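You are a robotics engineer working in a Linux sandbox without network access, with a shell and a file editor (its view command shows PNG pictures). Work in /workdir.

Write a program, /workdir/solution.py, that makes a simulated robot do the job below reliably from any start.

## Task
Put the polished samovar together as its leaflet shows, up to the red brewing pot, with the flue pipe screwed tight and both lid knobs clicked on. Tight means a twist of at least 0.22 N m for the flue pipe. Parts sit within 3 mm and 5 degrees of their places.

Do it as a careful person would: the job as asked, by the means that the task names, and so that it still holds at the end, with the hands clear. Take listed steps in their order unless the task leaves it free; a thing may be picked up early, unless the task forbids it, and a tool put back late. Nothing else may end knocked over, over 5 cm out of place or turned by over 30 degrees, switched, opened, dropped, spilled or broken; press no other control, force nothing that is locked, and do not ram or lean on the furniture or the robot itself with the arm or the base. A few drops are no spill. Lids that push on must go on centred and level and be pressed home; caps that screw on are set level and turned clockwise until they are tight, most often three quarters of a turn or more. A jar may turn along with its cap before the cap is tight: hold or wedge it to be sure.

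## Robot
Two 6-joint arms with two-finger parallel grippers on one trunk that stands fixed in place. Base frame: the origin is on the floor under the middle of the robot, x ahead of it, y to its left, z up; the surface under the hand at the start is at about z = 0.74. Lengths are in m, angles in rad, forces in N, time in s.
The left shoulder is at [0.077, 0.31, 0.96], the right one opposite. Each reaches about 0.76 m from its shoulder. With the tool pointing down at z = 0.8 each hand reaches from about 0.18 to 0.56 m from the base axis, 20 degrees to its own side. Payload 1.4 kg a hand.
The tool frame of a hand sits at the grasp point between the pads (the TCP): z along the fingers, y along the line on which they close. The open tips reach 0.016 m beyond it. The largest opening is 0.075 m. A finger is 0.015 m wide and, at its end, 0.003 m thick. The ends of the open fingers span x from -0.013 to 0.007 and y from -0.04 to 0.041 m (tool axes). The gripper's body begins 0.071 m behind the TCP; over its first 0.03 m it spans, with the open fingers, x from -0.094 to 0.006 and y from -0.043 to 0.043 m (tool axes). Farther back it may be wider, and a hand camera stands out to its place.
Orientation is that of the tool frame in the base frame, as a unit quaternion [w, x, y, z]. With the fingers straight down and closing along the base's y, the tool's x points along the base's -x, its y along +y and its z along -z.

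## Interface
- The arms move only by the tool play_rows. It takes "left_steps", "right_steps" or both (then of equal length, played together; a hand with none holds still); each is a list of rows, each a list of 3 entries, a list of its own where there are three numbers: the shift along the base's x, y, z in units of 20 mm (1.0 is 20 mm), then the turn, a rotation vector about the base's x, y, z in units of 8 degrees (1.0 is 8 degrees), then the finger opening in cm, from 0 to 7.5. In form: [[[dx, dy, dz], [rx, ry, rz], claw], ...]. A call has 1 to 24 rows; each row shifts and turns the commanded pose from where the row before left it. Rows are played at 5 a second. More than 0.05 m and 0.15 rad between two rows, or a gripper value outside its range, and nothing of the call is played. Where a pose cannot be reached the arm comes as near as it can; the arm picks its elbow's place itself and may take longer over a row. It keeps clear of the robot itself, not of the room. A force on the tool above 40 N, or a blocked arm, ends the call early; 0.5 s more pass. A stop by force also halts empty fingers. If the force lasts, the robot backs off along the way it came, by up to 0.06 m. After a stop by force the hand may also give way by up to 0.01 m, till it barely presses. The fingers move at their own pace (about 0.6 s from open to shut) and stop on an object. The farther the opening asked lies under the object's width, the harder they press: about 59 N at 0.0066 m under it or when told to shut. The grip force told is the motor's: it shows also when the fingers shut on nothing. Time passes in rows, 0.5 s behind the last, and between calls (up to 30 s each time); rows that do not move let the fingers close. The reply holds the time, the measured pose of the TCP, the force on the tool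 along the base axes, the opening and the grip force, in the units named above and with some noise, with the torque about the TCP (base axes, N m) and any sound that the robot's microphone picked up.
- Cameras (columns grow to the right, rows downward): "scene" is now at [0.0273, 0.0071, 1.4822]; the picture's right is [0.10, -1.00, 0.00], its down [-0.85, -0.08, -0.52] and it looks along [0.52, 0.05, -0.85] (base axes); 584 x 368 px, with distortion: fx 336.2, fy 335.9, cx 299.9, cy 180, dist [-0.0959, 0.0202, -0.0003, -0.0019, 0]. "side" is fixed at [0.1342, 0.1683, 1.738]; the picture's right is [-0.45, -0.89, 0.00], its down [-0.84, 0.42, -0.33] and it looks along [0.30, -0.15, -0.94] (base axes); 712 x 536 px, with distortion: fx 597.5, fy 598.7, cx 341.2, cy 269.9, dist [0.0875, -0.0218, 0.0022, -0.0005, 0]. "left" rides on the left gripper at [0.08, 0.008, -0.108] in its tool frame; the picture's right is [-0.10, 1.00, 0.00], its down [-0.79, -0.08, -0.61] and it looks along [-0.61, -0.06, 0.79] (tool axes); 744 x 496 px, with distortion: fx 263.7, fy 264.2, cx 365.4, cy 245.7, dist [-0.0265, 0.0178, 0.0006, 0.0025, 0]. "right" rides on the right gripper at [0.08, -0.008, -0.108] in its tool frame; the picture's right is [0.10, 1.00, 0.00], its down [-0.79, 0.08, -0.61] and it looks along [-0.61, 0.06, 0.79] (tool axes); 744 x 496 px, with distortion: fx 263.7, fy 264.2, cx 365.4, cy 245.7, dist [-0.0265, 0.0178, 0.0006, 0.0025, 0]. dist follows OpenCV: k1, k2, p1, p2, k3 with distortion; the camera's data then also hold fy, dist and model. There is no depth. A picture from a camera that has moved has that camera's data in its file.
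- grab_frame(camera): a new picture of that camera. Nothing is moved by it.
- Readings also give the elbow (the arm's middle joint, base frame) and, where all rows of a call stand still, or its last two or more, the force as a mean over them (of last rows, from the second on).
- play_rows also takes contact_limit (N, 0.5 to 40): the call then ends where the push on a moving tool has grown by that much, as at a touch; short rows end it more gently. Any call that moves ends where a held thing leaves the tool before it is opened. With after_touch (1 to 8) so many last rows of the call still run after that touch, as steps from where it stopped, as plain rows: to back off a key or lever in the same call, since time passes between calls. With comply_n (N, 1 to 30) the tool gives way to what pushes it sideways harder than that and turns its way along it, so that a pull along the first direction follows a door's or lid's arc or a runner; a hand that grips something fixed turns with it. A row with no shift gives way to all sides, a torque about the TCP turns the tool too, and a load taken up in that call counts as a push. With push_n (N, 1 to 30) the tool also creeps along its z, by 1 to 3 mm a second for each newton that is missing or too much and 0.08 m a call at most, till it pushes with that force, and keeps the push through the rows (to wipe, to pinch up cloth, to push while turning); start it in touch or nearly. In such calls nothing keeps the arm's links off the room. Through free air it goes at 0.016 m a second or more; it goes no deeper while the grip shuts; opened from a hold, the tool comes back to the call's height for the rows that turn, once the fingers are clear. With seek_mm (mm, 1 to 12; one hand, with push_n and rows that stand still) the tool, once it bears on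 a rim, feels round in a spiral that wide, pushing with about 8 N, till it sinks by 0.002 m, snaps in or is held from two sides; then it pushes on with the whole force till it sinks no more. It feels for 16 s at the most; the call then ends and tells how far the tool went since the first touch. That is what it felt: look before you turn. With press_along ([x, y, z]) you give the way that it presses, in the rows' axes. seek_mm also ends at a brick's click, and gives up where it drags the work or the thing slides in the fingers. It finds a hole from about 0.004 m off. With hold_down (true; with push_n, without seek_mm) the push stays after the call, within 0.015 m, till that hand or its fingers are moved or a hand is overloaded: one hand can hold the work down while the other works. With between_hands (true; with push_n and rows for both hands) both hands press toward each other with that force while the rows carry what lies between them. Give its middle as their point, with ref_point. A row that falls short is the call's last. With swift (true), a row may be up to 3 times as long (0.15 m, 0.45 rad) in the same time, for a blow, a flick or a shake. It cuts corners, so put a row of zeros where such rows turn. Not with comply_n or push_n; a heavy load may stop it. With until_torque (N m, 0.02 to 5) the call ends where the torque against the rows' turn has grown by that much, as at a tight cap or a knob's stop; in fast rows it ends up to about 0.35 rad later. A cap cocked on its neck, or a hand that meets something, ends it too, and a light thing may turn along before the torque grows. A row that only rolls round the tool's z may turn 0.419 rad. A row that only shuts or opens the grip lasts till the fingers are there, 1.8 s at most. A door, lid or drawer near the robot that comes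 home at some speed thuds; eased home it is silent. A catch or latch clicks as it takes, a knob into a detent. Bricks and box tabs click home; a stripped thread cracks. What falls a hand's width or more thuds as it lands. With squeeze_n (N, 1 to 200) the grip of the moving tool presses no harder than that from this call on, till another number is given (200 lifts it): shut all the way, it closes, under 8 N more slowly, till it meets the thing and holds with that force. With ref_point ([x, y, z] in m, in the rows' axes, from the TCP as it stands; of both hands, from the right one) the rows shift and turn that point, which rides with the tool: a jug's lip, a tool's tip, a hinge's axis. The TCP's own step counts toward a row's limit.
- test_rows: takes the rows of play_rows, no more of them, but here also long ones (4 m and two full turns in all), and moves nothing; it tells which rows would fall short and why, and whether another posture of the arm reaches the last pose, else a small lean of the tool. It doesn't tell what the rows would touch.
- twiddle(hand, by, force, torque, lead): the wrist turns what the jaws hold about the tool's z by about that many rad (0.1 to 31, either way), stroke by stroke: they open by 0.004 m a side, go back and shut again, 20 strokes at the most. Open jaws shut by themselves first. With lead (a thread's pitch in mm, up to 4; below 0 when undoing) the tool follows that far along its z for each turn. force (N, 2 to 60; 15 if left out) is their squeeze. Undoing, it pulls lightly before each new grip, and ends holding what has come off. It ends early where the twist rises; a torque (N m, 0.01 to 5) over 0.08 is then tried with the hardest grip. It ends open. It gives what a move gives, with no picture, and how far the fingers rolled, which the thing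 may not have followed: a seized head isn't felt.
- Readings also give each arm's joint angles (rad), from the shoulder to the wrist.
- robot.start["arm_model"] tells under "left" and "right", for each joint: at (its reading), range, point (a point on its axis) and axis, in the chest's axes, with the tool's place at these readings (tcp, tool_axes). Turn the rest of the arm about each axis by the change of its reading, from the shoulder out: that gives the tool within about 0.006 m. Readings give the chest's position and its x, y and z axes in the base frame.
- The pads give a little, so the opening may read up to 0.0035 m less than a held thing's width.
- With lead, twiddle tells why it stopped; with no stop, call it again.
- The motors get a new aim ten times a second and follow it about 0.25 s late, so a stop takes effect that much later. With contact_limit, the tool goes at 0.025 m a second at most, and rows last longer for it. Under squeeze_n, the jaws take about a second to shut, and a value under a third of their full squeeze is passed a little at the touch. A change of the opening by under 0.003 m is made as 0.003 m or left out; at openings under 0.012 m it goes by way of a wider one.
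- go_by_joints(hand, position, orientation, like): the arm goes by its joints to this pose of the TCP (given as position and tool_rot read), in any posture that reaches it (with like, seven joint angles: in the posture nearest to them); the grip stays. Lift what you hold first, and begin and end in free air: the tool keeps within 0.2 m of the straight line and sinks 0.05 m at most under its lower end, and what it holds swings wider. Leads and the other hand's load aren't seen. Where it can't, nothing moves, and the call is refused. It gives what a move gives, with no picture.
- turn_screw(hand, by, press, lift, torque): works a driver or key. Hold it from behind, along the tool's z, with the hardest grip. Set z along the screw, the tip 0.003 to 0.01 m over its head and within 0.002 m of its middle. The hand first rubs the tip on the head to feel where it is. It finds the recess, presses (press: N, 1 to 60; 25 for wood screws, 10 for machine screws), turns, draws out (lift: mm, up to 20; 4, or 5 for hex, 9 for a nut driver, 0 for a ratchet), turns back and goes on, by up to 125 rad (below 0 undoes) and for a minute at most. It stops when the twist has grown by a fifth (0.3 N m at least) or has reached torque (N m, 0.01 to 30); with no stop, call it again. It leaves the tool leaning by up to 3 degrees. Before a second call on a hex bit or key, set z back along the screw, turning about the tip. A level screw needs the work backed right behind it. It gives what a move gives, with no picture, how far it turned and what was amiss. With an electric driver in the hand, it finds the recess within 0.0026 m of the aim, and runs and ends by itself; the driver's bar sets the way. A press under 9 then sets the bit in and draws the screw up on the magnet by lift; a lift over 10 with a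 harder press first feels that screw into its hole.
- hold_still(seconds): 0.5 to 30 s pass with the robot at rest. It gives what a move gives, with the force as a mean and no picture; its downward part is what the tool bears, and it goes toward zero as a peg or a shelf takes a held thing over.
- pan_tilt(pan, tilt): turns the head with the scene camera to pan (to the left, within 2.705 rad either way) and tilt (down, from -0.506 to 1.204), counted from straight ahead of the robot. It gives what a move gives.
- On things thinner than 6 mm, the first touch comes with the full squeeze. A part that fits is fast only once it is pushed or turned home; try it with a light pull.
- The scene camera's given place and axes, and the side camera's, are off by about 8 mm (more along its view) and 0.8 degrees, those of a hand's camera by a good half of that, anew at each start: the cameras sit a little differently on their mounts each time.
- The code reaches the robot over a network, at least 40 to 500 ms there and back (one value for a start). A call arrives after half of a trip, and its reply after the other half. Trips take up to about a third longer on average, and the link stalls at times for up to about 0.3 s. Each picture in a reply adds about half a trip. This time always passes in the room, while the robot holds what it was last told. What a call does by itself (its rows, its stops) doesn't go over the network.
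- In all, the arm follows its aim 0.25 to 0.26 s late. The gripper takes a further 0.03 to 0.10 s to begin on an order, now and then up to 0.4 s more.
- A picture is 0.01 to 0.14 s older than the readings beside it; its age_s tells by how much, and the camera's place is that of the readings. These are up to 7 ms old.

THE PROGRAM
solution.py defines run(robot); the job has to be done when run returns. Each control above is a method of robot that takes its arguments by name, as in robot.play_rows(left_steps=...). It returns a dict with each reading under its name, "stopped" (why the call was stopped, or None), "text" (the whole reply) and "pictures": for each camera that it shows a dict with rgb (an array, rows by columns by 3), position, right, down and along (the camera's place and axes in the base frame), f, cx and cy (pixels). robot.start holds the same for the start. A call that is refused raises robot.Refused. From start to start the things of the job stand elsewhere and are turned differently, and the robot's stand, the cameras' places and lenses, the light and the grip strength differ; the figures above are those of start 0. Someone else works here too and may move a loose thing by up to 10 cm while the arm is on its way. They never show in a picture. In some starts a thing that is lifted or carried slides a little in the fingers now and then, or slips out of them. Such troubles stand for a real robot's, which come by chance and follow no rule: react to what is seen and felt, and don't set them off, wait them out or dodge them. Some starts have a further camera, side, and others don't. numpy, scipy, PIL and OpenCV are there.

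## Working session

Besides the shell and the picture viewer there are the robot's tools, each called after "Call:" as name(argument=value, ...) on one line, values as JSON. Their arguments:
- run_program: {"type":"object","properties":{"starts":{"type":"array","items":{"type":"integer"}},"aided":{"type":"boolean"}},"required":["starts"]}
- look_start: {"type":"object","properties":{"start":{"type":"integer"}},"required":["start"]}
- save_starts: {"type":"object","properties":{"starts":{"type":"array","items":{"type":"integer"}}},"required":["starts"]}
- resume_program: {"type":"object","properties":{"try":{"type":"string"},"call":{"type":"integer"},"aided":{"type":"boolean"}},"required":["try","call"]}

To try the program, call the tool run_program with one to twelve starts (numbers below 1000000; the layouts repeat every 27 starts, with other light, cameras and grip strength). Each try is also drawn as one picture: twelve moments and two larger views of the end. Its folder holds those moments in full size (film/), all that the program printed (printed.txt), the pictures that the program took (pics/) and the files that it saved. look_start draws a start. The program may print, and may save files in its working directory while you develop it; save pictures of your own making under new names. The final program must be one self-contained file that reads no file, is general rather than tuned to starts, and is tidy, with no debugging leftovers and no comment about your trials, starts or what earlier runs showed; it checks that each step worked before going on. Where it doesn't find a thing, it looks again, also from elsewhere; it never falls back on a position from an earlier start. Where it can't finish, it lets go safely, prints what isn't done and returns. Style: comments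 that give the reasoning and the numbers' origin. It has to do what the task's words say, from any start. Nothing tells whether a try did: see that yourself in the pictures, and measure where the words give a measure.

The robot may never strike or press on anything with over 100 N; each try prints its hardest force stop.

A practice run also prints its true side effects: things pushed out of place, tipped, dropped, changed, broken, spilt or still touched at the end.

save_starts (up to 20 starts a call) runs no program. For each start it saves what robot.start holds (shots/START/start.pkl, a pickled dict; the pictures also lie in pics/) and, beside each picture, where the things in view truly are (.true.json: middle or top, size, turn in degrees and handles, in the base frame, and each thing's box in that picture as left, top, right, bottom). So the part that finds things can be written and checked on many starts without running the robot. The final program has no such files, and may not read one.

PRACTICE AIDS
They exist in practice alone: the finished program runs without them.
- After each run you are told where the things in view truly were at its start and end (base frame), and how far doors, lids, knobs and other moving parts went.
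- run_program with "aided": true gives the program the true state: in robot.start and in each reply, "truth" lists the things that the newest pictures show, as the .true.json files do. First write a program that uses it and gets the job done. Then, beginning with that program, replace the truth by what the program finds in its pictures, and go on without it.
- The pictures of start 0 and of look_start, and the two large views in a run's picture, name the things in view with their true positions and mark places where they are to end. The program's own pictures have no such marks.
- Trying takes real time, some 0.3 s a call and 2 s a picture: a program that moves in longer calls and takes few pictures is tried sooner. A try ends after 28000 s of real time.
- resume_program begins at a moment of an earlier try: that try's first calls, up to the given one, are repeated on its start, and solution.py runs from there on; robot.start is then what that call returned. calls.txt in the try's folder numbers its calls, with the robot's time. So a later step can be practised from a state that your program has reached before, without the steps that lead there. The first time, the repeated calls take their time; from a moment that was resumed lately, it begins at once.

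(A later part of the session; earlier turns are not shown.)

```bash
cd /workdir && wc -l src/*.py exp/*.py tools/*.py && cat src/a_math.py src/b_solid.py src/c_arm.py
```

```text
   114 src/a_math.py
   212 src/b_solid.py
   106 src/c_arm.py
   151 src/e_picture.py
   260 src/f_world.py
   125 src/g_motion.py
    87 src/h_parts.py
   189 src/i_space.py
    43 src/j_eyes.py
   102 src/k_work.py
   196 src/m_job.py
    88 exp/base.py
    68 exp/dev.py
    43 exp/e1.py
    45 exp/e2.py
    38 exp/e3.py
     9 exp/logbot.py
    79 exp/models.py
    39 tools/ba.py
    21 tools/fake.py
    17 tools/lay.py
     9 tools/mk.py
    11 tools/mont.py
    76 tools/vis0.py
  2128 total
import dataclasses
import functools
import itertools

import cv2
import numpy as np
from scipy.sparse.csgraph import dijkstra
from scipy.spatial import ConvexHull, cKDTree
from scipy.spatial.transform import Rotation

MM = 1e-3
DEG = np.pi / 180
TABLE_Z = 0.74
EX, EY, EZ = np.eye(3)


# ----------------------------------------------------------------------------
# Poses (4 x 4 matrices) and small changes of them ([shift, rotation vector])
# ----------------------------------------------------------------------------

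def rot_x(a):
    c, s = np.cos(a), np.sin(a)
    return np.array([[1, 0, 0], [0, c, -s], [0, s, c]])


def rot_y(a):
    c, s = np.cos(a), np.sin(a)
    return np.array([[c, 0, s], [0, 1, 0], [-s, 0, c]])


def rot_z(a):
    c, s = np.cos(a), np.sin(a)
    return np.array([[c, -s, 0], [s, c, 0], [0, 0, 1]])


def rot_of(vector):
    return cv2.Rodrigues(np.array(vector, float))[0]


def vector_of(rot):
    return Rotation.from_matrix(rot).as_rotvec()


def pose(rot=np.eye(3), at=(0, 0, 0)):
    out = np.eye(4)
    out[:3, :3], out[:3, 3] = rot, at
    return out


def inverse(T):
    return pose(T[:3, :3].T, -T[:3, :3].T @ T[:3, 3])


def apply(T, points):
    return np.asarray(points) @ T[:3, :3].T + T[:3, 3]


def shifted(T, by):
    return pose(T[:3, :3], T[:3, 3] + by)


def nudged(T, change):
    """T after a small change given in T's own axes."""
    return T @ pose(rot_of(change[3:]), change[:3])


def change_between(A, B):
    """The change that `nudged` needs to get from A to B."""
    D = inverse(A) @ B
    return np.concatenate([D[:3, 3], vector_of(D[:3, :3])])


def skew(v):
    return np.array([[0, -v[2], v[1]], [v[2], 0, -v[0]], [-v[1], v[0], 0]])


def adjoint(T):
    """Expresses a small change of the frame T as a change of the frame it is given in."""
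    out = np.zeros((6, 6))
    out[:3, :3] = out[3:, 3:] = T[:3, :3]
    out[:3, 3:] = skew(T[:3, 3]) @ T[:3, :3]
    return out


def length(v):
    return np.sqrt(np.square(v).sum(-1))


def unit(v):
    v = np.asarray(v, float)
    return v / (length(v)[..., None] + 1e-12)


def angle_between(a, b):
    return np.arccos(np.clip(unit(a) @ unit(b), -1, 1))


def wrap(angle, period=2 * np.pi):
    return (angle + period / 2) % period - period / 2


def bearing(v):
    return np.arctan2(v[1], v[0])


def swing(a, b):
    """The shortest rotation that takes direction a to direction b."""
    return rot_of(unit(np.cross(a, b)) * angle_between(a, b))


def ramp(x, zero, one):
    return np.clip((x - zero) / (one - zero), 0, 1)


# ----------------------------------------------------------------------------
# Solids. One description serves for seeing (edges, rays) and for clearance.
# ----------------------------------------------------------------------------

ROOM, TABLE, BRASS, STEEL, TIN, BLACK, RED, WOOD, HAND = range(9)
FAR = 9.0
CREASE = np.cos(38 * DEG)  # faces that meet more sharply than this show a line


class Lathe:
    """A turned solid. `profile` is its closed (r, z) outline in mm, anticlockwise.
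    A third entry in a corner names another finish for the face that begins there."""

    def __init__(self, finish, profile, at=(0, 0, 0), axis=EZ):
        self.frame = pose(swing(EZ, np.add(axis, 1e-9 * EX)), np.array(at) * MM)
        self.back = inverse(self.frame)
        self.corner = np.array([p[:2] for p in profile], float) * MM
        self.finish = np.array([p[2] if len(p) > 2 else finish for p in profile])
        self.side = np.roll(self.corner, -1, 0) - self.corner
        self.normal = unit(self.side[:, ::-1] * [1, -1])
        self.real = self.corner[:, 0] * 2 + self.side[:, 0] > 1e-6  # not the axis itself
        mid = (self.corner[:, 1].min() + self.corner[:, 1].max()) / 2
        self.centre = apply(self.frame, mid * EZ)
        self.radius = length(self.corner - [0, mid]).max()

    def _spun(self, rz, turn):
        r, z = np.broadcast_to(rz, (len(turn), 2)).T
        return np.column_stack([r * np.cos(turn), r * np.sin(turn), z])

    def hit(self, eye, rays):
        """Distance along each ray to the solid, and the finish there."""
        o, d = apply(self.back, eye), rays @ self.frame[:3, :3]
        (r0, z0), (dr, dz) = self.corner[self.real].T, self.side[self.real].T
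        flat = np.abs(dz) < 1e-6
        dd, od = np.square(d[:, :2]).sum(1)[:, None], (d[:, :2] @ o[:2])[:, None]
        oo, up = o[:2] @ o[:2], d[:, 2:] + 1e-12
        # A face is the cone r = k0 + k1 * t along the ray, or a flat ring.
        slope = dr / np.where(flat, 1, dz)
        k0, k1 = r0 + slope * (o[2] - z0), slope * up
        a, b, c = dd - k1 * k1 + 1e-14, od - k0 * k1, oo - k0 * k0
        root = b * b - a * c
        t = (-b - np.sign(dz) * np.sqrt(np.abs(root))) / a  # the root at which the ray enters
        along = np.where(root > 0, (o[2] + t * up - z0) / np.where(flat, 1, dz), -1)
        t[:, flat] = level = (z0[flat] - o[2]) / up
        along[:, flat] = (np.sqrt(np.abs(oo + level * (2 * od + level * dd))) - r0[flat]) / dr[flat]
        t[(along < 0) | (along > 1) | (t < 0)] = FAR
        return t.min(1), self.finish[self.real][t.argmin(1)]

    def distance(self, points):
        """Signed distance, negative inside."""
        p = apply(self.back, points)
        (r0, z0), (dr, dz) = self.corner[self.real].T, self.side[self.real].T
        r, z = np.hypot(p[:, 0], p[:, 1])[:, None] - r0, p[:, 2:] - z0
        s = np.clip((r * dr + z * dz) / (dr * dr + dz * dz), 0, 1)
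        crossed = ((z >= 0) != (z >= dz)) & (r < dr * z / (dz + 1e-12))
        return np.hypot(r - s * dr, z - s * dz).min(1) * (1 - 2 * (crossed.sum(1) % 2))

    def edges(self, eye, spacing):
        """Points and directions of the outlines and creases that face the eye."""
        o = apply(self.back, eye)
        reach, toward = np.hypot(o[0], o[1]) + 1e-9, bearing(o)
        # A face is turned to the eye where nr * reach * cos(turn - toward) > bound.
        nr = self.normal[:, 0]
        bound = ((self.corner - [0, o[2]]) * self.normal).sum(1)
        points, ways = [np.zeros((0, 3))], [np.zeros((0, 3))]
        for i, corner in enumerate(self.corner):
            if corner[0] > 0:
                turn = np.linspace(0, 2 * np.pi, int(2 * np.pi * corner[0] / spacing) + 3, False)
                ahead = reach * np.cos(turn - toward)
                this, last = nr[i] * ahead > bound[i], nr[i - 1] * ahead > bound[i - 1]
                shows = (self.normal[i] @ self.normal[i - 1] < CREASE
                         or self.finish[i] != self.finish[i - 1])
                convex = self.normal[i - 1] @ self.side[i] < 0
                turn = turn[(this != last) & convex | this & last & shows]
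                points.append(self._spun(corner, turn))
                ways.append(self._spun((1, 0), turn + np.pi / 2))
            if self.real[i] and abs(bound[i]) < abs(nr[i]) * reach:
                count = int(length(self.side[i]) / spacing + 0.5)
                steps = (np.arange(count)[:, None] + 0.5) / max(count, 1)
                for sign in (-1, 1):
                    turn = np.full(count, toward + sign * np.arccos(bound[i] / (nr[i] * reach)))
                    points.append(self._spun(corner + steps * self.side[i], turn))
                    ways.append(self._spun(unit(self.side[i]), turn))
        return apply(self.frame, np.vstack(points)), np.vstack(ways) @ self.frame[:3, :3].T

    def surface(self, spacing):
        rings = [corner + s * side
                 for corner, side in zip(self.corner[self.real], self.side[self.real])
                 for s in np.linspace(0, 1, int(length(side) / spacing) + 1, False)]
        return apply(self.frame, np.vstack([
            self._spun(ring, np.linspace(0, 2 * np.pi, int(2 * np.pi * ring[0] / spacing) + 4, False))
            for ring in rings]))


class Hull:
    """The convex solid round some corners, given in mm."""

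    def __init__(self, finish, corners):
        self.finish = finish
        corners = np.array(corners, float) * MM
        hull = ConvexHull(corners)
        planes = hull.equations
        self.planes = planes[np.unique(planes.round(6), axis=0, return_index=True)[1]]
        self.triangles = corners[hull.simplices]
        seams = [(i, j, *np.delete(hull.simplices[i], k))
                 for i, row in enumerate(hull.neighbors) for k, j in enumerate(row)
                 if i < j and planes[i, :3] @ planes[j, :3] < 0.99999]
        one, other, start, end = np.array(seams).T
        self.one, self.other = planes[one], planes[other]
        self.start, self.side = corners[start], corners[end] - corners[start]
        self.centre = (corners.min(0) + corners.max(0)) / 2
        self.radius = length(corners - self.centre).max()

    def hit(self, eye, rays):
        rate = rays @ self.planes[:, :3].T + 1e-12
        t = -(self.planes @ np.append(eye, 1)) / rate
        enter, leave = np.where(rate < 0, t, -FAR).max(1), np.where(rate > 0, t, FAR).min(1)
        return np.where((enter < leave) & (enter > 0), enter, FAR), np.full(len(rays), self.finish)

    def distance(self, points):
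        return np.maximum((points @ self.planes[:, :3].T + self.planes[:, 3]).max(1),
                          length(points - self.centre) - self.radius)

    def edges(self, eye, spacing):
        one, other = self.one @ np.append(eye, 1) > 0, self.other @ np.append(eye, 1) > 0
        sharp = (self.one * self.other)[:, :3].sum(1) < CREASE
        counts = (length(self.side) / spacing + 0.5).astype(int) * ((one != other) | one & sharp)
        seam = np.repeat(np.arange(len(counts)), counts)
        steps = (np.arange(len(seam)) - (counts.cumsum() - counts)[seam] + 0.5) / counts[seam]
        return self.start[seam] + steps[:, None] * self.side[seam], unit(self.side[seam])

    def surface(self, spacing):
        points = []
        for corners in self.triangles:
            n = int(length(corners - np.roll(corners, 1, 0)).max() / spacing) + 1
            shares = [(i, j, n - i - j) for i in range(n + 1) for j in range(n + 1 - i)]
            points.append(np.array(shares) / n @ corners)
        return np.vstack(points)


def box(finish, xs, ys, zs):
    return Hull(finish, list(itertools.product(xs, ys, zs)))


def rod(finish, start, end, radius, end_radius=None):
    way = np.subtract(end, start)
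    return Lathe(finish, [(0, 0), (radius, 0), (end_radius or radius, length(way)), (0, length(way))],
                 start, unit(way))


class Shape:
    """A rigid body made of solids. The `rough` ones only hide and obstruct: their edges are not used."""

    def __init__(self, *exact, rough=()):
        self.exact = exact
        self.solids = solids = (*exact, *rough)
        self.centre = max(solids, key=lambda s: s.radius).centre
        self.radius = max(length(s.centre - self.centre) + s.radius for s in solids)

    def skin(self):
        return thinned(np.vstack([s.surface(min(5 * MM, s.radius / 2) + s.radius / 50)
                                  for s in self.solids]), 3 * MM)

    def hit(self, eye, rays):
        t, finish = np.full(len(rays), FAR), np.full(len(rays), ROOM)
        for solid in self.solids:
            near = passing(eye, rays, solid.centre, solid.radius)
            if len(near):
                here, what = solid.hit(eye, rays[near])
                first = here < t[near]
                t[near[first]], finish[near[first]] = here[first], what[first]
        return t, finish

    def distance(self, points, within):
        """Signed distance of each point, exact only where it is under `within`."""
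        out = np.full(len(points), FAR)
        for solid in self.solids:
            near = np.flatnonzero(length(points - solid.centre) < solid.radius + within)
            if len(near):
                out[near] = np.minimum(out[near], solid.distance(points[near]))
        return out

    def edges(self, eye, spacing):
        points, ways = zip(*(s.edges(eye, spacing) for s in self.exact))
        return np.vstack(points), np.vstack(ways)


def thinned(points, cell):
    return points[np.unique(np.floor(points / cell + 0.25).astype(int), axis=0, return_index=True)[1]]


def passing(eye, rays, centre, radius):
    """Indices of the (unit) rays that meet a sphere."""
    gap = np.square(centre - eye).sum() - radius ** 2
    return np.flatnonzero(rays @ (centre - eye) > (np.sqrt(gap) if gap > 0 else -FAR))


def cast(eye, rays, placed):
    """First hit of each ray among (shape, pose) pairs: distance, finish, index of the pair."""
    t = np.clip((TABLE_Z - 2 * MM - eye[2]) / np.minimum(rays[:, 2], -1e-6), 0, FAR)
    finish, owner = np.where(t < 1.2, TABLE, ROOM), np.full(len(rays), -1)
    t[:] = FAR
    for k, (shape, T) in enumerate(placed):
        near = passing(eye, rays, apply(T, shape.centre), shape.radius)
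        if len(near):
            here, what = shape.hit(apply(inverse(T), eye), rays[near] @ T[:3, :3])
            first = here < t[near]
            t[near[first]], finish[near[first]], owner[near[first]] = here[first], what[first], k
    return t, finish, owner


# ----------------------------------------------------------------------------
# The arms' geometry (from robot.start["arm_model"], with all joints at zero)
# ----------------------------------------------------------------------------

SIDES = {"left": 1, "right": -1}
UPPER_ARM, FOREARM, WRIST = 0.264, np.array([-0.06, 0, 0.245]), 0.074
TOOL = np.array([0.044, 0, 0.1663])  # from where the last two axes cross to the TCP
LINKS = [0.02 * EX, UPPER_ARM * EZ, FOREARM, WRIST * EZ, 0 * EZ, TOOL]
JOINTS = [(rot_z, 2), (rot_y, 1), (rot_y, 1), (rot_y, 1), (rot_x, 0), (rot_z, 2)]
# The first joint is kept to the front, the second off the trunk's plate, and the elbow short of
# straight (0.24), where it would flip.
JOINT_LOW = np.array([-1.75, -1.536, 0.50, -1.536, -1.536, -2.059])
JOINT_HIGH = np.array([1.75, 1.62, 2.75, 1.536, 1.536, 2.059])
DOWN = np.diag([-1.0, 1.0, -1.0])


def shoulder(side):
    return np.array([0.06, 0.3 * SIDES[side], 0.96])


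def joints_read(side, reply):
    """The six moving joints, with the same signs for both arms."""
    j, s = reply[side + "_joint angles"], -SIDES[side]
    return np.array([s * j[0], j[1], j[3], j[4], s * (j[5] - np.pi / 2), s * j[6]])


def chain(side, q):
    """The frames behind the six joints, then the tool's."""
    rot, at, frames = np.eye(3), shoulder(side), []
    for (turn, _), angle, link in zip(JOINTS, q, LINKS):
        rot = rot @ turn(angle)
        frames.append(pose(rot, at))
        at = at + rot @ link
    return frames + [pose(rot, at)]


def forward(side, q):
    return chain(side, q)[-1]


def jacobian(frames):
    """Change of the tool, in its own axes, for each rad of each joint."""
    axes = np.array([T[:3, k] for T, (_, k) in zip(frames, JOINTS)])
    levers = frames[-1][:3, 3] - np.array(frames)[:-1, :3, 3]
    rot = frames[-1][:3, :3]
    return np.hstack([np.cross(axes, levers) @ rot, axes @ rot]).T


def joints_for(side, T):
    """The elbow-up posture that puts the tool at T; out of range where there is none."""
    x, y, z = T[:3, 3] - T[:3, :3] @ TOOL - shoulder(side)
    heading = np.arctan2(y, x)
    rot = rot_z(-heading) @ T[:3, :3]
    pitch = (np.arctan2(rot[0, 2], rot[2, 2]) + 1) % (2 * np.pi) - 1
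    out, up = np.hypot(x, y) - 0.02 - WRIST * np.sin(pitch), z - WRIST * np.cos(pitch)
    fore = np.hypot(FOREARM[0], FOREARM[2])
    cos = (out * out + up * up - UPPER_ARM ** 2 - fore ** 2) / (2 * UPPER_ARM * fore)
    bend = np.arccos(max(cos, -1)) if cos < 1 else 1 - cos
    lift = np.arctan2(out, up) - np.arctan2(fore * np.sin(bend), UPPER_ARM + fore * np.cos(bend))
    elbow = bend - np.arctan2(FOREARM[0], FOREARM[2])
    return np.array([heading, lift, elbow, pitch - lift - elbow,
                     np.arctan2(-rot[1, 2], np.hypot(rot[1, 0], rot[1, 1])),
                     np.arctan2(rot[1, 0], rot[1, 1])])


def slack(q):
    """How far the nearest joint is from the end of its range."""
    return min((q - JOINT_LOW).min(), (JOINT_HIGH - q).min())


def gravity_torques(frames, load):
    """N m on each joint from rough link masses, and from `load` kg at the TCP."""
    at = np.array(frames)[:, :3, 3]
    weights = [(1, 1.2, (at[1] + at[2]) / 2), (2, 1.0, (at[2] + at[3]) / 2), (3, 0.8, at[4]),
               (5, 0.9, apply(frames[6], [-0.044, 0, -0.11])), (5, load, at[6])]
    torques = np.zeros(6)
    for link, kg, centre in weights:
        for j in range(1, link + 1):
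            axis, lever = frames[j][:3, JOINTS[j][1]], centre - at[j]
            torques[j] += 9.81 * kg * (lever[0] * axis[1] - lever[1] * axis[0])
    return torques


def _finger(sign):
    """A finger in the tool's frame (mm), with its pad at y = 0; measured in the hand cameras."""
    def level(z, front, back, inner, outer):
        return [(x, sign * y, z) for x in (front, back) for y in (inner, outer)]
    tip, bend, root = (level(15.4, 6.4, -5, 0, 3), level(-6.2, 6.4, -23.4, 0.2, 6.3),
                       level(-40, 7.2, -55.3, 2.8, 17.7))
    base = [Hull(HAND, level(-39, 8, -56, 2, 19) + level(-52, 9, -94, 2, 24) + level(-62, 9, -94, 2, 24))]
    slide = box(HAND, (-14, 9), (-48, 24), (-71, -55)) if sign > 0 else box(HAND, (-94, -74), (-24, 48), (-71, -55))
    return Shape(Hull(HAND, tip + bend), Hull(HAND, bend + root), rough=base + [slide])


FINGERS = {sign: _finger(sign) for sign in (-1, 1)}
PALM = Shape(rough=[box(HAND, (-95, 7), (-50, 50), (-87, -64)), rod(HAND, (-44, 0, -87), (-44, 0, -186), 30),
                    box(HAND, (-92, -72), (-22, 22), (-105, -87))])
CAMERA_STALK = Shape(rough=[rod(HAND, (-16, 0, -116), (72, 0, -116), 12), box(HAND, (70, 104), (-22, 22), (-134, -99))])
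# The links in their joints' frames, as (joint, from, to, radius) in mm.
LIMBS = [(0, (0, 0, -60), (20, 0, 0), 55), (1, (0, 0, 0), (0, 0, 264), 50), (2, (0, 0, 0), (-60, 0, 60), 50),
         (2, (-60, 0, 60), (-60, 0, 245), 40), (3, (0, 0, -10), (0, 0, 45), 48), (3, (-80, 0, 74), (-35, 0, 74), 38)]
LIMB_SHAPES = [(j, Shape(rough=[rod(HAND, a - 0.6 * r * unit(np.subtract(b, a)),
                                    b + 0.6 * r * unit(np.subtract(b, a)), r)])) for j, a, b, r in LIMBS]
TRUNK = Shape(rough=[box(HAND, (-80, 166), (-415, 415), (862, 895)), rod(HAND, (-40, 0, 895), (-40, 0, 1400), 45)])
```

```bash
cd /workdir && cat src/e_picture.py src/f_world.py
```

```text
# ----------------------------------------------------------------------------
# Pictures, and fitting a shape's edges to them
# ----------------------------------------------------------------------------

# Mean and spread of each finish in (log brightness, yellowness, redness), with the table top as white.
LOOKS = np.array([(-0.2, 0.03, 0.03), (-0.25, 0, 0), (-0.3, 0.48, 0.25), (-0.35, -0.05, -0.03),
                  (-0.9, 0, 0), (-1.1, 0, 0.02), (-0.9, 0.03, 1.1), (-0.35, 0.22, 0.26),
                  (-1.0, 0, 0)])
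LOOKS_SPREAD = np.array([(0.4, 0.08, 0.08), (0.25, 0.05, 0.05), (0.6, 0.13, 0.2), (0.4, 0.05, 0.05),
                         (0.6, 0.07, 0.07), (0.3, 0.08, 0.08), (0.6, 0.1, 0.35), (0.3, 0.05, 0.1),
                         (0.3, 0.08, 0.08)])


class Picture:
    def __init__(self, data):
        self.rgb = rgb = data["rgb"].astype(np.float32)
        self.size = np.array(rgb.shape[1::-1])
        self.focal = np.array([data["f"], data.get("fy", data["f"])])
        self.middle = np.array([data["cx"], data["cy"]])
        self.dist = np.array(data.get("dist", np.zeros(5)), float)
        axes = np.column_stack([data["right"], data["down"], data["along"]])
        self.told = pose(Rotation.from_matrix(axes).as_matrix(), data["position"])
        r, g, b = np.moveaxis(cv2.GaussianBlur(rgb, (0, 0), 0.55) / self._white(), -1, 0)
        grey = 0.3 * r + 0.59 * g + 0.11 * b
        self.plain = np.dstack([grey, g - b, r - g])
        self.looks = np.dstack([np.log(grey + 0.03), (g - b) / (grey + 0.1), (r - g) / (grey + 0.1)])

    def _white(self):
        """The commonest pale colour where the table should be."""
        pixels = self.grid(8)
        rays = self.rays(pixels) @ self.told[:3, :3].T
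        spots = on_level(self.told[:3, 3], rays, TABLE_Z)
        colours = self.rgb[pixels[:, 1], pixels[:, 0]]
        pale = (colours.min(1) > np.maximum(0.65 * colours.max(1), 70)) & (colours.max(1) < 250)
        table = pale & (np.abs(spots[:, :2] - [0.48, 0.2]) < [0.25, 0.55]).all(1)
        colours = colours[table if table.sum() > 150 else pale if pale.any() else slice(None)]
        level = colours.sum(1)
        return np.median(colours[level >= np.median(level)], 0) + 1

    def grid(self, step):
        return np.mgrid[0:self.size[1]:step, 0:self.size[0]:step].reshape(2, -1).T[:, ::-1]

    def project(self, points):
        """Pixels of points given in the camera's frame."""
        xy = np.clip(points[..., :2] / np.maximum(points[..., 2:], 1e-3), -2, 2)
        x, y, r2 = xy[..., 0], xy[..., 1], np.square(xy).sum(-1)
        k1, k2, p1, p2, k3 = self.dist
        bent = np.stack([2 * p1 * x * y + p2 * (r2 + 2 * x * x),
                         p1 * (r2 + 2 * y * y) + 2 * p2 * x * y], -1)
        return (xy * (1 + r2 * (k1 + r2 * (k2 + r2 * k3)))[..., None] + bent) * self.focal + self.middle

    def rays(self, pixels):
        ideal = (np.asarray(pixels, float).reshape(-1, 1, 2) - self.middle) / self.focal
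        xy = cv2.undistortPoints(ideal, np.eye(3), self.dist)[:, 0]
        return unit(np.column_stack([xy, np.ones(len(xy))]))

    def holds(self, pixels, border=0):
        return ((pixels >= border) & (pixels <= self.size - 1 - border)).all(-1)


def on_level(eye, rays, z):
    return eye + rays * ((z - eye[2]) / np.minimum(rays[:, 2:], -1e-6))


def sampled(image, pixels):
    """Interpolated values of an image at an (n, m, 2) array of pixels."""
    return cv2.remap(image, pixels.astype(np.float32), None, cv2.INTER_LINEAR,
                     borderMode=cv2.BORDER_REPLICATE)


class Outline:
    """The edge points that one of the `placed` shapes should show in a picture."""

    def __init__(self, picture, camera, placed, which):
        shape, T = placed[which]
        seen_as = inverse(camera) @ T
        pixel = length(apply(seen_as, shape.centre)) / picture.focal[0]
        self.spacing = np.clip(shape.radius / pixel / 20, 1.5, 3.5)
        local, ways = shape.edges(inverse(seen_as)[:3, 3], self.spacing * pixel)
        points = apply(seen_as, local)
        keep = picture.holds(picture.project(points), 4) & (points[:, 2] > 0.02)
        local, points, ways = local[keep], points[keep], ways[keep] @ seen_as[:3, :3].T
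        pixels, depth = picture.project(points), length(points)
        slope = np.stack([picture.project(points + 1e-5 * e) - pixels for e in np.eye(3)], -1) / 1e-5
        normals = unit(np.einsum("nij,nj->ni", slope, ways)[:, ::-1] * [1, -1])
        rate = np.einsum("ni,nij->nj", normals, slope)  # px along the normal for each m of shift

        # Rays through the point and to either side tell whether it shows, and between what.
        aside = 1.3 * rate / (np.square(rate).sum(1, keepdims=True) + 1)
        rays = unit(np.vstack([points, points - aside, points + aside])) @ camera[:3, :3].T
        t, finish, owner = (a.reshape(3, -1) for a in cast(camera[:3, 3], rays, placed))
        own = owner[1:] == which
        covered = (t[0] < depth - 1.2 * MM) | (~own & (t[1:] < depth - 2 * MM)).any(0)
        keep = ~covered & own.any(0)

        self.local, self.pixels, self.normals = local[keep], pixels[keep], normals[keep]
        self.finish = finish[1:, keep]
        self.outward = np.sign(t[2] - t[1])[keep] * (np.abs(t[2] - t[1]) > 3 * MM)[keep]
        rate = rate[keep] @ seen_as[:3, :3]
        self.jacobian = np.hstack([rate, np.cross(self.local, rate)])
        # The mix of the three looks that tells the two sides apart best, scaled to give 1.
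        step = LOOKS[self.finish[1]] - LOOKS[self.finish[0]]
        mix = step / np.square(LOOKS_SPREAD[self.finish]).sum(0)
        power = (mix * step).sum(1)
        self.signed = power > 2.5
        self.mix = np.where(self.signed[:, None], mix / (power[:, None] + 1e-9), [2.5, 0, 0])

    def evidence(self, before, after, pick=slice(None)):
        """0 to 1: how much the looks on the two sides are those of the expected edge."""
        step = np.einsum("nmi,ni->nm", after - before, self.mix[pick])
        return np.where(self.signed[pick, None], ramp(step, 0.1, 0.55), ramp(np.abs(step), 0.08, 0.4))

    def best_shift(self, picture, spread):
        """The shift in pixels that lays the outline best on the picture; `spread` is its covariance."""
        reach = np.clip(3.5 * np.sqrt(np.diag(spread)), 3, 60)
        stride = np.clip(reach.max() / 20, 1, 2)
        shifts = np.mgrid[-reach[0]:reach[0]:stride, -reach[1]:reach[1]:stride].reshape(2, -1).T
        pick = slice(None, None, len(self.pixels) // 150 + 1)
        pixels, aside = self.pixels[pick, None] + shifts, 2 * self.normals[pick, None]
        found = self.evidence(sampled(picture.looks, pixels - aside),
                              sampled(picture.looks, pixels + aside), pick)
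        score = np.average(found, 0, np.where(self.signed[pick], 1, 0.3))
        odd = np.einsum("ni,ij,nj->n", shifts, np.linalg.inv(spread + np.eye(2)), shifts)
        return shifts[np.argmax(score - 0.01 * odd)]

    def candidates(self, picture, reach):
        """Offsets along each normal at which the picture has a fitting edge, and their weights."""
        offsets = np.arange(-int(2 * reach) - 4, int(2 * reach) + 5) / 2
        line = self.pixels[:, None] + offsets[:, None] * self.normals[:, None]
        across = self.normals[:, None, ::-1] * [1, -1]
        plain, looks = (sum(sampled(image, line + k * across) for k in (-1, 0, 1)) / 3
                        for image in (picture.plain, picture.looks))
        # Colour is blurred over some pixels and brightness is not: the one picks, the other places.
        steep = length((plain[:, 2:] - plain[:, :-2]) * [1, 0.8, 0.6])
        left, mid, right = steep[:, 2:-4], steep[:, 3:-3], steep[:, 4:-2]
        wide = self.evidence(looks[:, :-8], looks[:, 8:])
        narrow = self.evidence(looks[:, 2:-6], looks[:, 6:-2])
        weight = np.where(self.signed[:, None], wide, narrow) * mid / (mid + 0.04)
        weight *= (mid > left) & (mid >= right)
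        exact = offsets[4:-4] + np.clip(0.25 * (right - left) / (2 * mid - left - right + 1e-9), -1, 1)
        best = np.argsort(-weight / (1 + (exact / reach) ** 2), 1)[:, :4]
        return np.take_along_axis(exact, best, 1), np.take_along_axis(weight, best, 1)


def matched(offsets, weights, expected, blur):
    """Each point's likely edge offset, and how sure the match is, at a tolerance of `blur` px."""
    near = weights * np.exp(-0.5 * np.square((offsets - expected[:, None]) / blur))
    total = near.sum(1)
    return (near * offsets).sum(1) / (total + 1e-12), total / (total + 0.15)


# ----------------------------------------------------------------------------
# What is known of the scene. One Kalman filter holds the arms' and cameras'
# calibration together with the parts' poses, so that a hand's place relative to
# a part is known to a fraction of a millimetre though neither is in the room.
# ----------------------------------------------------------------------------

def spread(shift_mm, turn_deg):
    """Six standard deviations, from one or three of each kind."""
    return np.concatenate([np.broadcast_to(shift_mm, 3) * MM, np.broadcast_to(turn_deg, 3) * DEG])


class Body:
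    """Something whose pose relative to a parent is estimated. Without a parent it is in the room."""

    def __init__(self, world, parent, local, doubt=None, shape=None):
        self.world, self.parent, self.local, self.shape = world, parent, local, shape
        self.slot = None if doubt is None else world.enrol(self, doubt)

    def pose(self):
        return self.parent.pose() @ self.local if self.parent else self.local

    def sensitivity(self):
        """How the pose changes with each number that the filter estimates."""
        out = (adjoint(inverse(self.local)) @ self.parent.sensitivity() if self.parent
               else np.zeros((6, len(self.world.cov))))
        if self.slot:
            out[:, self.slot] += np.eye(6)
        return out

    def correct(self, step):
        self.local = nudged(self.local, step)

    def rides_on(self, other):
        return self is other or bool(self.parent and self.parent.rides_on(other))


class Linkage(Body):
    """An arm. Its true tool pose follows from the motors' readings and from `local`: the error of
    its base (6), the joints' offsets (6), their sag under gravity (3) and their present play (6)."""

    PLAY = np.array([0.07, 0.08, 0.08, 0.12, 0.12, 0.2]) * DEG
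    BACKLASH = 0.15 * DEG  # of the first joint, either way; gravity takes up that of the others

    def __init__(self, world, side, start):
        doubt = np.concatenate([spread(12, 0.8), np.array([1, 1, 1, 3.5, 3, 3]) * DEG,
                                np.array([0.05, 0.12, 0.3]) * DEG, self.PLAY])
        super().__init__(world, None, np.zeros(21), doubt)
        self.side, self.load, self.q = side, 0.0, joints_read(side, start)
        self.fingers = {sign: Body(world, self, pose(), shape=FINGERS[sign]) for sign in FINGERS}
        self.read(start)
        self.mount = inverse(forward(side, self.q)) @ Picture(start["pictures"][side]).told
        self.camera = Body(world, self, self.mount, spread((3, 3, 6), 0.45))
        self.q_seen = self.q

    def read(self, reply):
        w, x, y, z = reply[self.side + "_tool_rot"]
        self.read_pose(pose(Rotation.from_quat([x, y, z, w]).as_matrix(), reply[self.side + "_position"]))
        self.width = reply[self.side + "_grip_width"]
        for sign, finger in self.fingers.items():
            finger.local = pose(at=sign * self.width / 2 * EY)

    def read_pose(self, T):
        q = joints_for(self.side, T)
        q[0] = np.clip(self.q[0], q[0] - self.BACKLASH, q[0] + self.BACKLASH)
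        self.q = q
        self.torques = gravity_torques(chain(self.side, self.q), self.load)
        self.correct(0)

    def correct(self, step):
        self.local = self.local + step
        root = pose(at=shoulder(self.side))
        self.base = nudged(root, self.local[:6]) @ inverse(root)
        self.frames = self.frames_at(self.q, self.torques)

    def offsets(self, torques):
        return self.local[6:12] + self.local[15:] + np.r_[0, self.local[12:15], 0, 0] * torques

    def frames_at(self, q, torques=None):
        offsets = self.offsets(self.torques if torques is None else torques)
        return [self.base @ T for T in chain(self.side, q + offsets)]

    def posture(self, T):
        """The readings at which the tool truly is at T."""
        return joints_for(self.side, inverse(self.base) @ T) - self.offsets(self.torques)

    def pose(self):
        return self.frames[-1]

    def sensitivity(self):
        out, joints = np.zeros((6, len(self.world.cov))), jacobian(self.frames)
        out[:, self.slot] = np.hstack([adjoint(inverse(self.pose()) @ self.base @ pose(at=shoulder(self.side))),
                                       joints, joints[:, 1:4] * self.torques[1:4], joints])
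        return out

    def renew_play(self):
        """A joint that has moved since the last picture sits elsewhere in its play."""
        moved = np.abs(self.q - self.q_seen)
        kept = np.exp(-moved / 0.03 - moved.max() / 0.3)
        index = np.arange(self.slot.stop - 6, self.slot.stop)
        cov = self.world.cov
        cov[index] *= kept[:, None]
        cov[:, index] *= kept
        cov[index, index] += (1 - kept ** 2) * self.PLAY ** 2
        self.correct(np.r_[np.zeros(15), (kept - 1) * self.local[15:]])
        self.q_seen = self.q

    def shapes(self, stalk=True):
        tool = self.pose()
        return ([(PALM, tool)] + [(CAMERA_STALK, tool)] * stalk
                + [(shape, self.frames[j]) for j, shape in LIMB_SHAPES])


class World:
    def __init__(self):
        self.cov = np.zeros((0, 0))
        self.bodies, self.arms, self.things = [], [], []
        self.clutter = []  # clouds of points that stand for things outside the job

    def enrol(self, body, doubt):
        known = len(self.cov)
        self.cov = np.pad(self.cov, (0, len(doubt)))
        self.cov[known:, known:] = np.diag(np.square(doubt))
        self.bodies.append(body)
        return slice(known, len(self.cov))

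    def correct(self, step):
        for body in self.bodies:
            body.correct(step[body.slot])

    def relation(self, base, body):
        """The pose of `body` in the frame of `base` (None: the room), and its sensitivity."""
        if base is None:
            return body.pose(), body.sensitivity()
        T = inverse(base.pose()) @ body.pose()
        return T, body.sensitivity() - adjoint(inverse(T)) @ base.sensitivity()

    def doubt(self, base, body):
        H = self.relation(base, body)[1]
        return np.sqrt(np.diag(H @ self.cov @ H.T))

    def attach(self, body, parent):
        """From now on `body` moves with `parent`; what is known of it is kept."""
        local, H = self.relation(parent, body)
        F = np.eye(len(self.cov))
        F[body.slot] = H
        self.cov = F @ self.cov @ F.T
        body.parent, body.local = parent, local

    def loosen(self, body, doubt, about=None):
        """Allows for `body` having moved by `doubt`, in the axes of the pose `about`."""
        A = np.eye(6) if about is None else adjoint(inverse(body.pose()) @ about)
        self.cov[body.slot, body.slot] += A * np.square(doubt) @ A.T

    def reset(self, body, parent, local, doubt, about=None):
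        """Forgets what was known of `body`."""
        body.parent, body.local = parent, local
        self.cov[body.slot], self.cov[:, body.slot] = 0, 0
        self.loosen(body, doubt, about)

    def insist(self, base, body, T, doubt, about):
        """Takes it as measured that `body` is at T, relative to `base`, within `doubt` in the axes of `about`."""
        A = adjoint(inverse(about) @ body.pose())
        H = A @ self.relation(base, body)[1]
        gain = np.linalg.solve(H @ self.cov @ H.T + np.diag(np.square(doubt)), H @ self.cov).T
        self.correct(gain @ A @ change_between(body.pose(), T))
        self.shrink(gain @ H @ self.cov)

    def shrink(self, by):
        self.cov = self.cov - (by + by.T) / 2

    def visible(self):
        return [thing for thing in self.things if thing.found] + [
            finger for arm in self.arms for finger in arm.fingers.values()]

    def placed(self, camera):
        """Every shape with its pose, those of `visible` first."""
        return ([(body.shape, body.pose()) for body in self.visible()] + [(TRUNK, pose())]
                + [item for arm in self.arms for item in arm.shapes(stalk=camera is not arm.camera)])

    def outline(self, picture, camera, body):
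        return Outline(picture, camera.pose(), self.placed(camera), self.visible().index(body))

    def state(self):
        return self.cov.copy(), [(body.parent, body.local) for body in self.bodies]

    def restore(self, state):
        self.cov = state[0].copy()
        for body, (parent, local) in zip(self.bodies, state[1]):
            body.parent, body.local = parent, local
        for arm in self.arms:
            arm.correct(0)

    def sight(self, picture, camera, body, guesses=()):
        """Fits `body` to a picture and, if it fits, corrects the estimate. Each of `guesses` changes
        what is assumed beforehand, and is taken if the fit is then clearly better. Returns the share
        of the body's edges that were found, or None if too little of it is in view to tell."""
        before = best = self.state()
        best_quality = None
        for guess in (lambda: None, *guesses):
            self.restore(before)
            guess()
            quality = self._fit(picture, camera, body)
            if quality is not None and (best_quality is None or quality > best_quality + 0.04):
                best_quality, best = quality, self.state() if quality > FITS else before
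        self.restore(best)
        return best_quality

    def _fit(self, picture, camera, body):
        outline = self.outline(picture, camera, body)
        if len(outline.pixels) < 12:
            return None
        seen_as, H = self.relation(camera, body)
        prior, total = H @ self.cov @ H.T + 1e-12 * np.eye(6), np.zeros(len(self.cov))

        # Far from its expected place, a body is first looked for as a whole.
        middle = outline.local.mean(0)
        moves = [picture.project(apply(nudged(seen_as, 1e-5 * e), middle)) for e in np.eye(7, 6)]
        A = (np.array(moves[:6]) - moves[6]).T / 1e-5
        left = prior
        if np.trace(A @ prior @ A.T) > 2 ** 2:
            weight = np.linalg.inv(A @ prior @ A.T + 0.3 * np.eye(2))
            total = self.cov @ H.T @ A.T @ weight @ outline.best_shift(picture, A @ prior @ A.T)
            left = prior - prior @ A.T @ weight @ A @ prior
            self.correct(total)
            outline = None
        J = (outline or self.outline(picture, camera, body)).jacobian
        blur = np.clip(1.5 * np.sqrt(np.sum(J @ left * J) / max(len(J), 1)), 1.4, 5)

        while blur > 0.5:
            outline = outline or self.outline(picture, camera, body)
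            if len(outline.pixels) < 12:
                return None
            # Three more unknowns take up what all edges share: a shift and a swelling, in pixels.
            J = np.column_stack([outline.jacobian, outline.normals, outline.outward])
            H = self.relation(camera, body)[1]
            stiff = np.diag(np.r_[np.zeros(6), 1 / 0.15 ** 2, 1 / 0.15 ** 2, 1 / 0.2 ** 2])
            stiff[:6, :6] = np.linalg.inv(H @ self.cov @ H.T + 1e-12 * np.eye(6))
            offsets, weights = outline.candidates(picture, 2.5 * blur + 1.5)
            now = fit = np.r_[H @ total, 0, 0, 0]
            # Edges are good to about 0.45 px, the shapes to 0.2 mm, and errors are alike over some 12 px.
            variance = (0.45 ** 2 + np.square(0.2 * MM * length(J[:, :3]))) * 12 / outline.spacing
            for tolerance in np.repeat([blur, max(0.7 * blur, 0.6)], 4):
                found, sure = matched(offsets, weights, J @ (fit - now), tolerance)
                w = sure * np.where(outline.signed, 1, 0.4) / variance
                information = stiff + J.T * w @ J
                fit = np.linalg.solve(information, J.T @ (w * (found + J @ now)))
            gain = self.cov @ H.T @ stiff[:6, :6]
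            self.correct(gain @ fit[:6] - total)
            total = gain @ fit[:6]
            quality = np.average(sure, weights=np.where(outline.signed, 1, 0.25))
            blur, outline = blur / 2, None
        odd = fit[:6] @ stiff[:6, :6] @ fit[:6]
        learnt = np.linalg.inv(stiff[:6, :6]) - np.linalg.inv(information)[:6, :6]
        self.shrink(gain @ learnt @ gain.T)
        return quality * ramp(odd, 90, 40)


FITS = 0.42  # a part that is where it is thought to be shows about 0.7 of its edges
```

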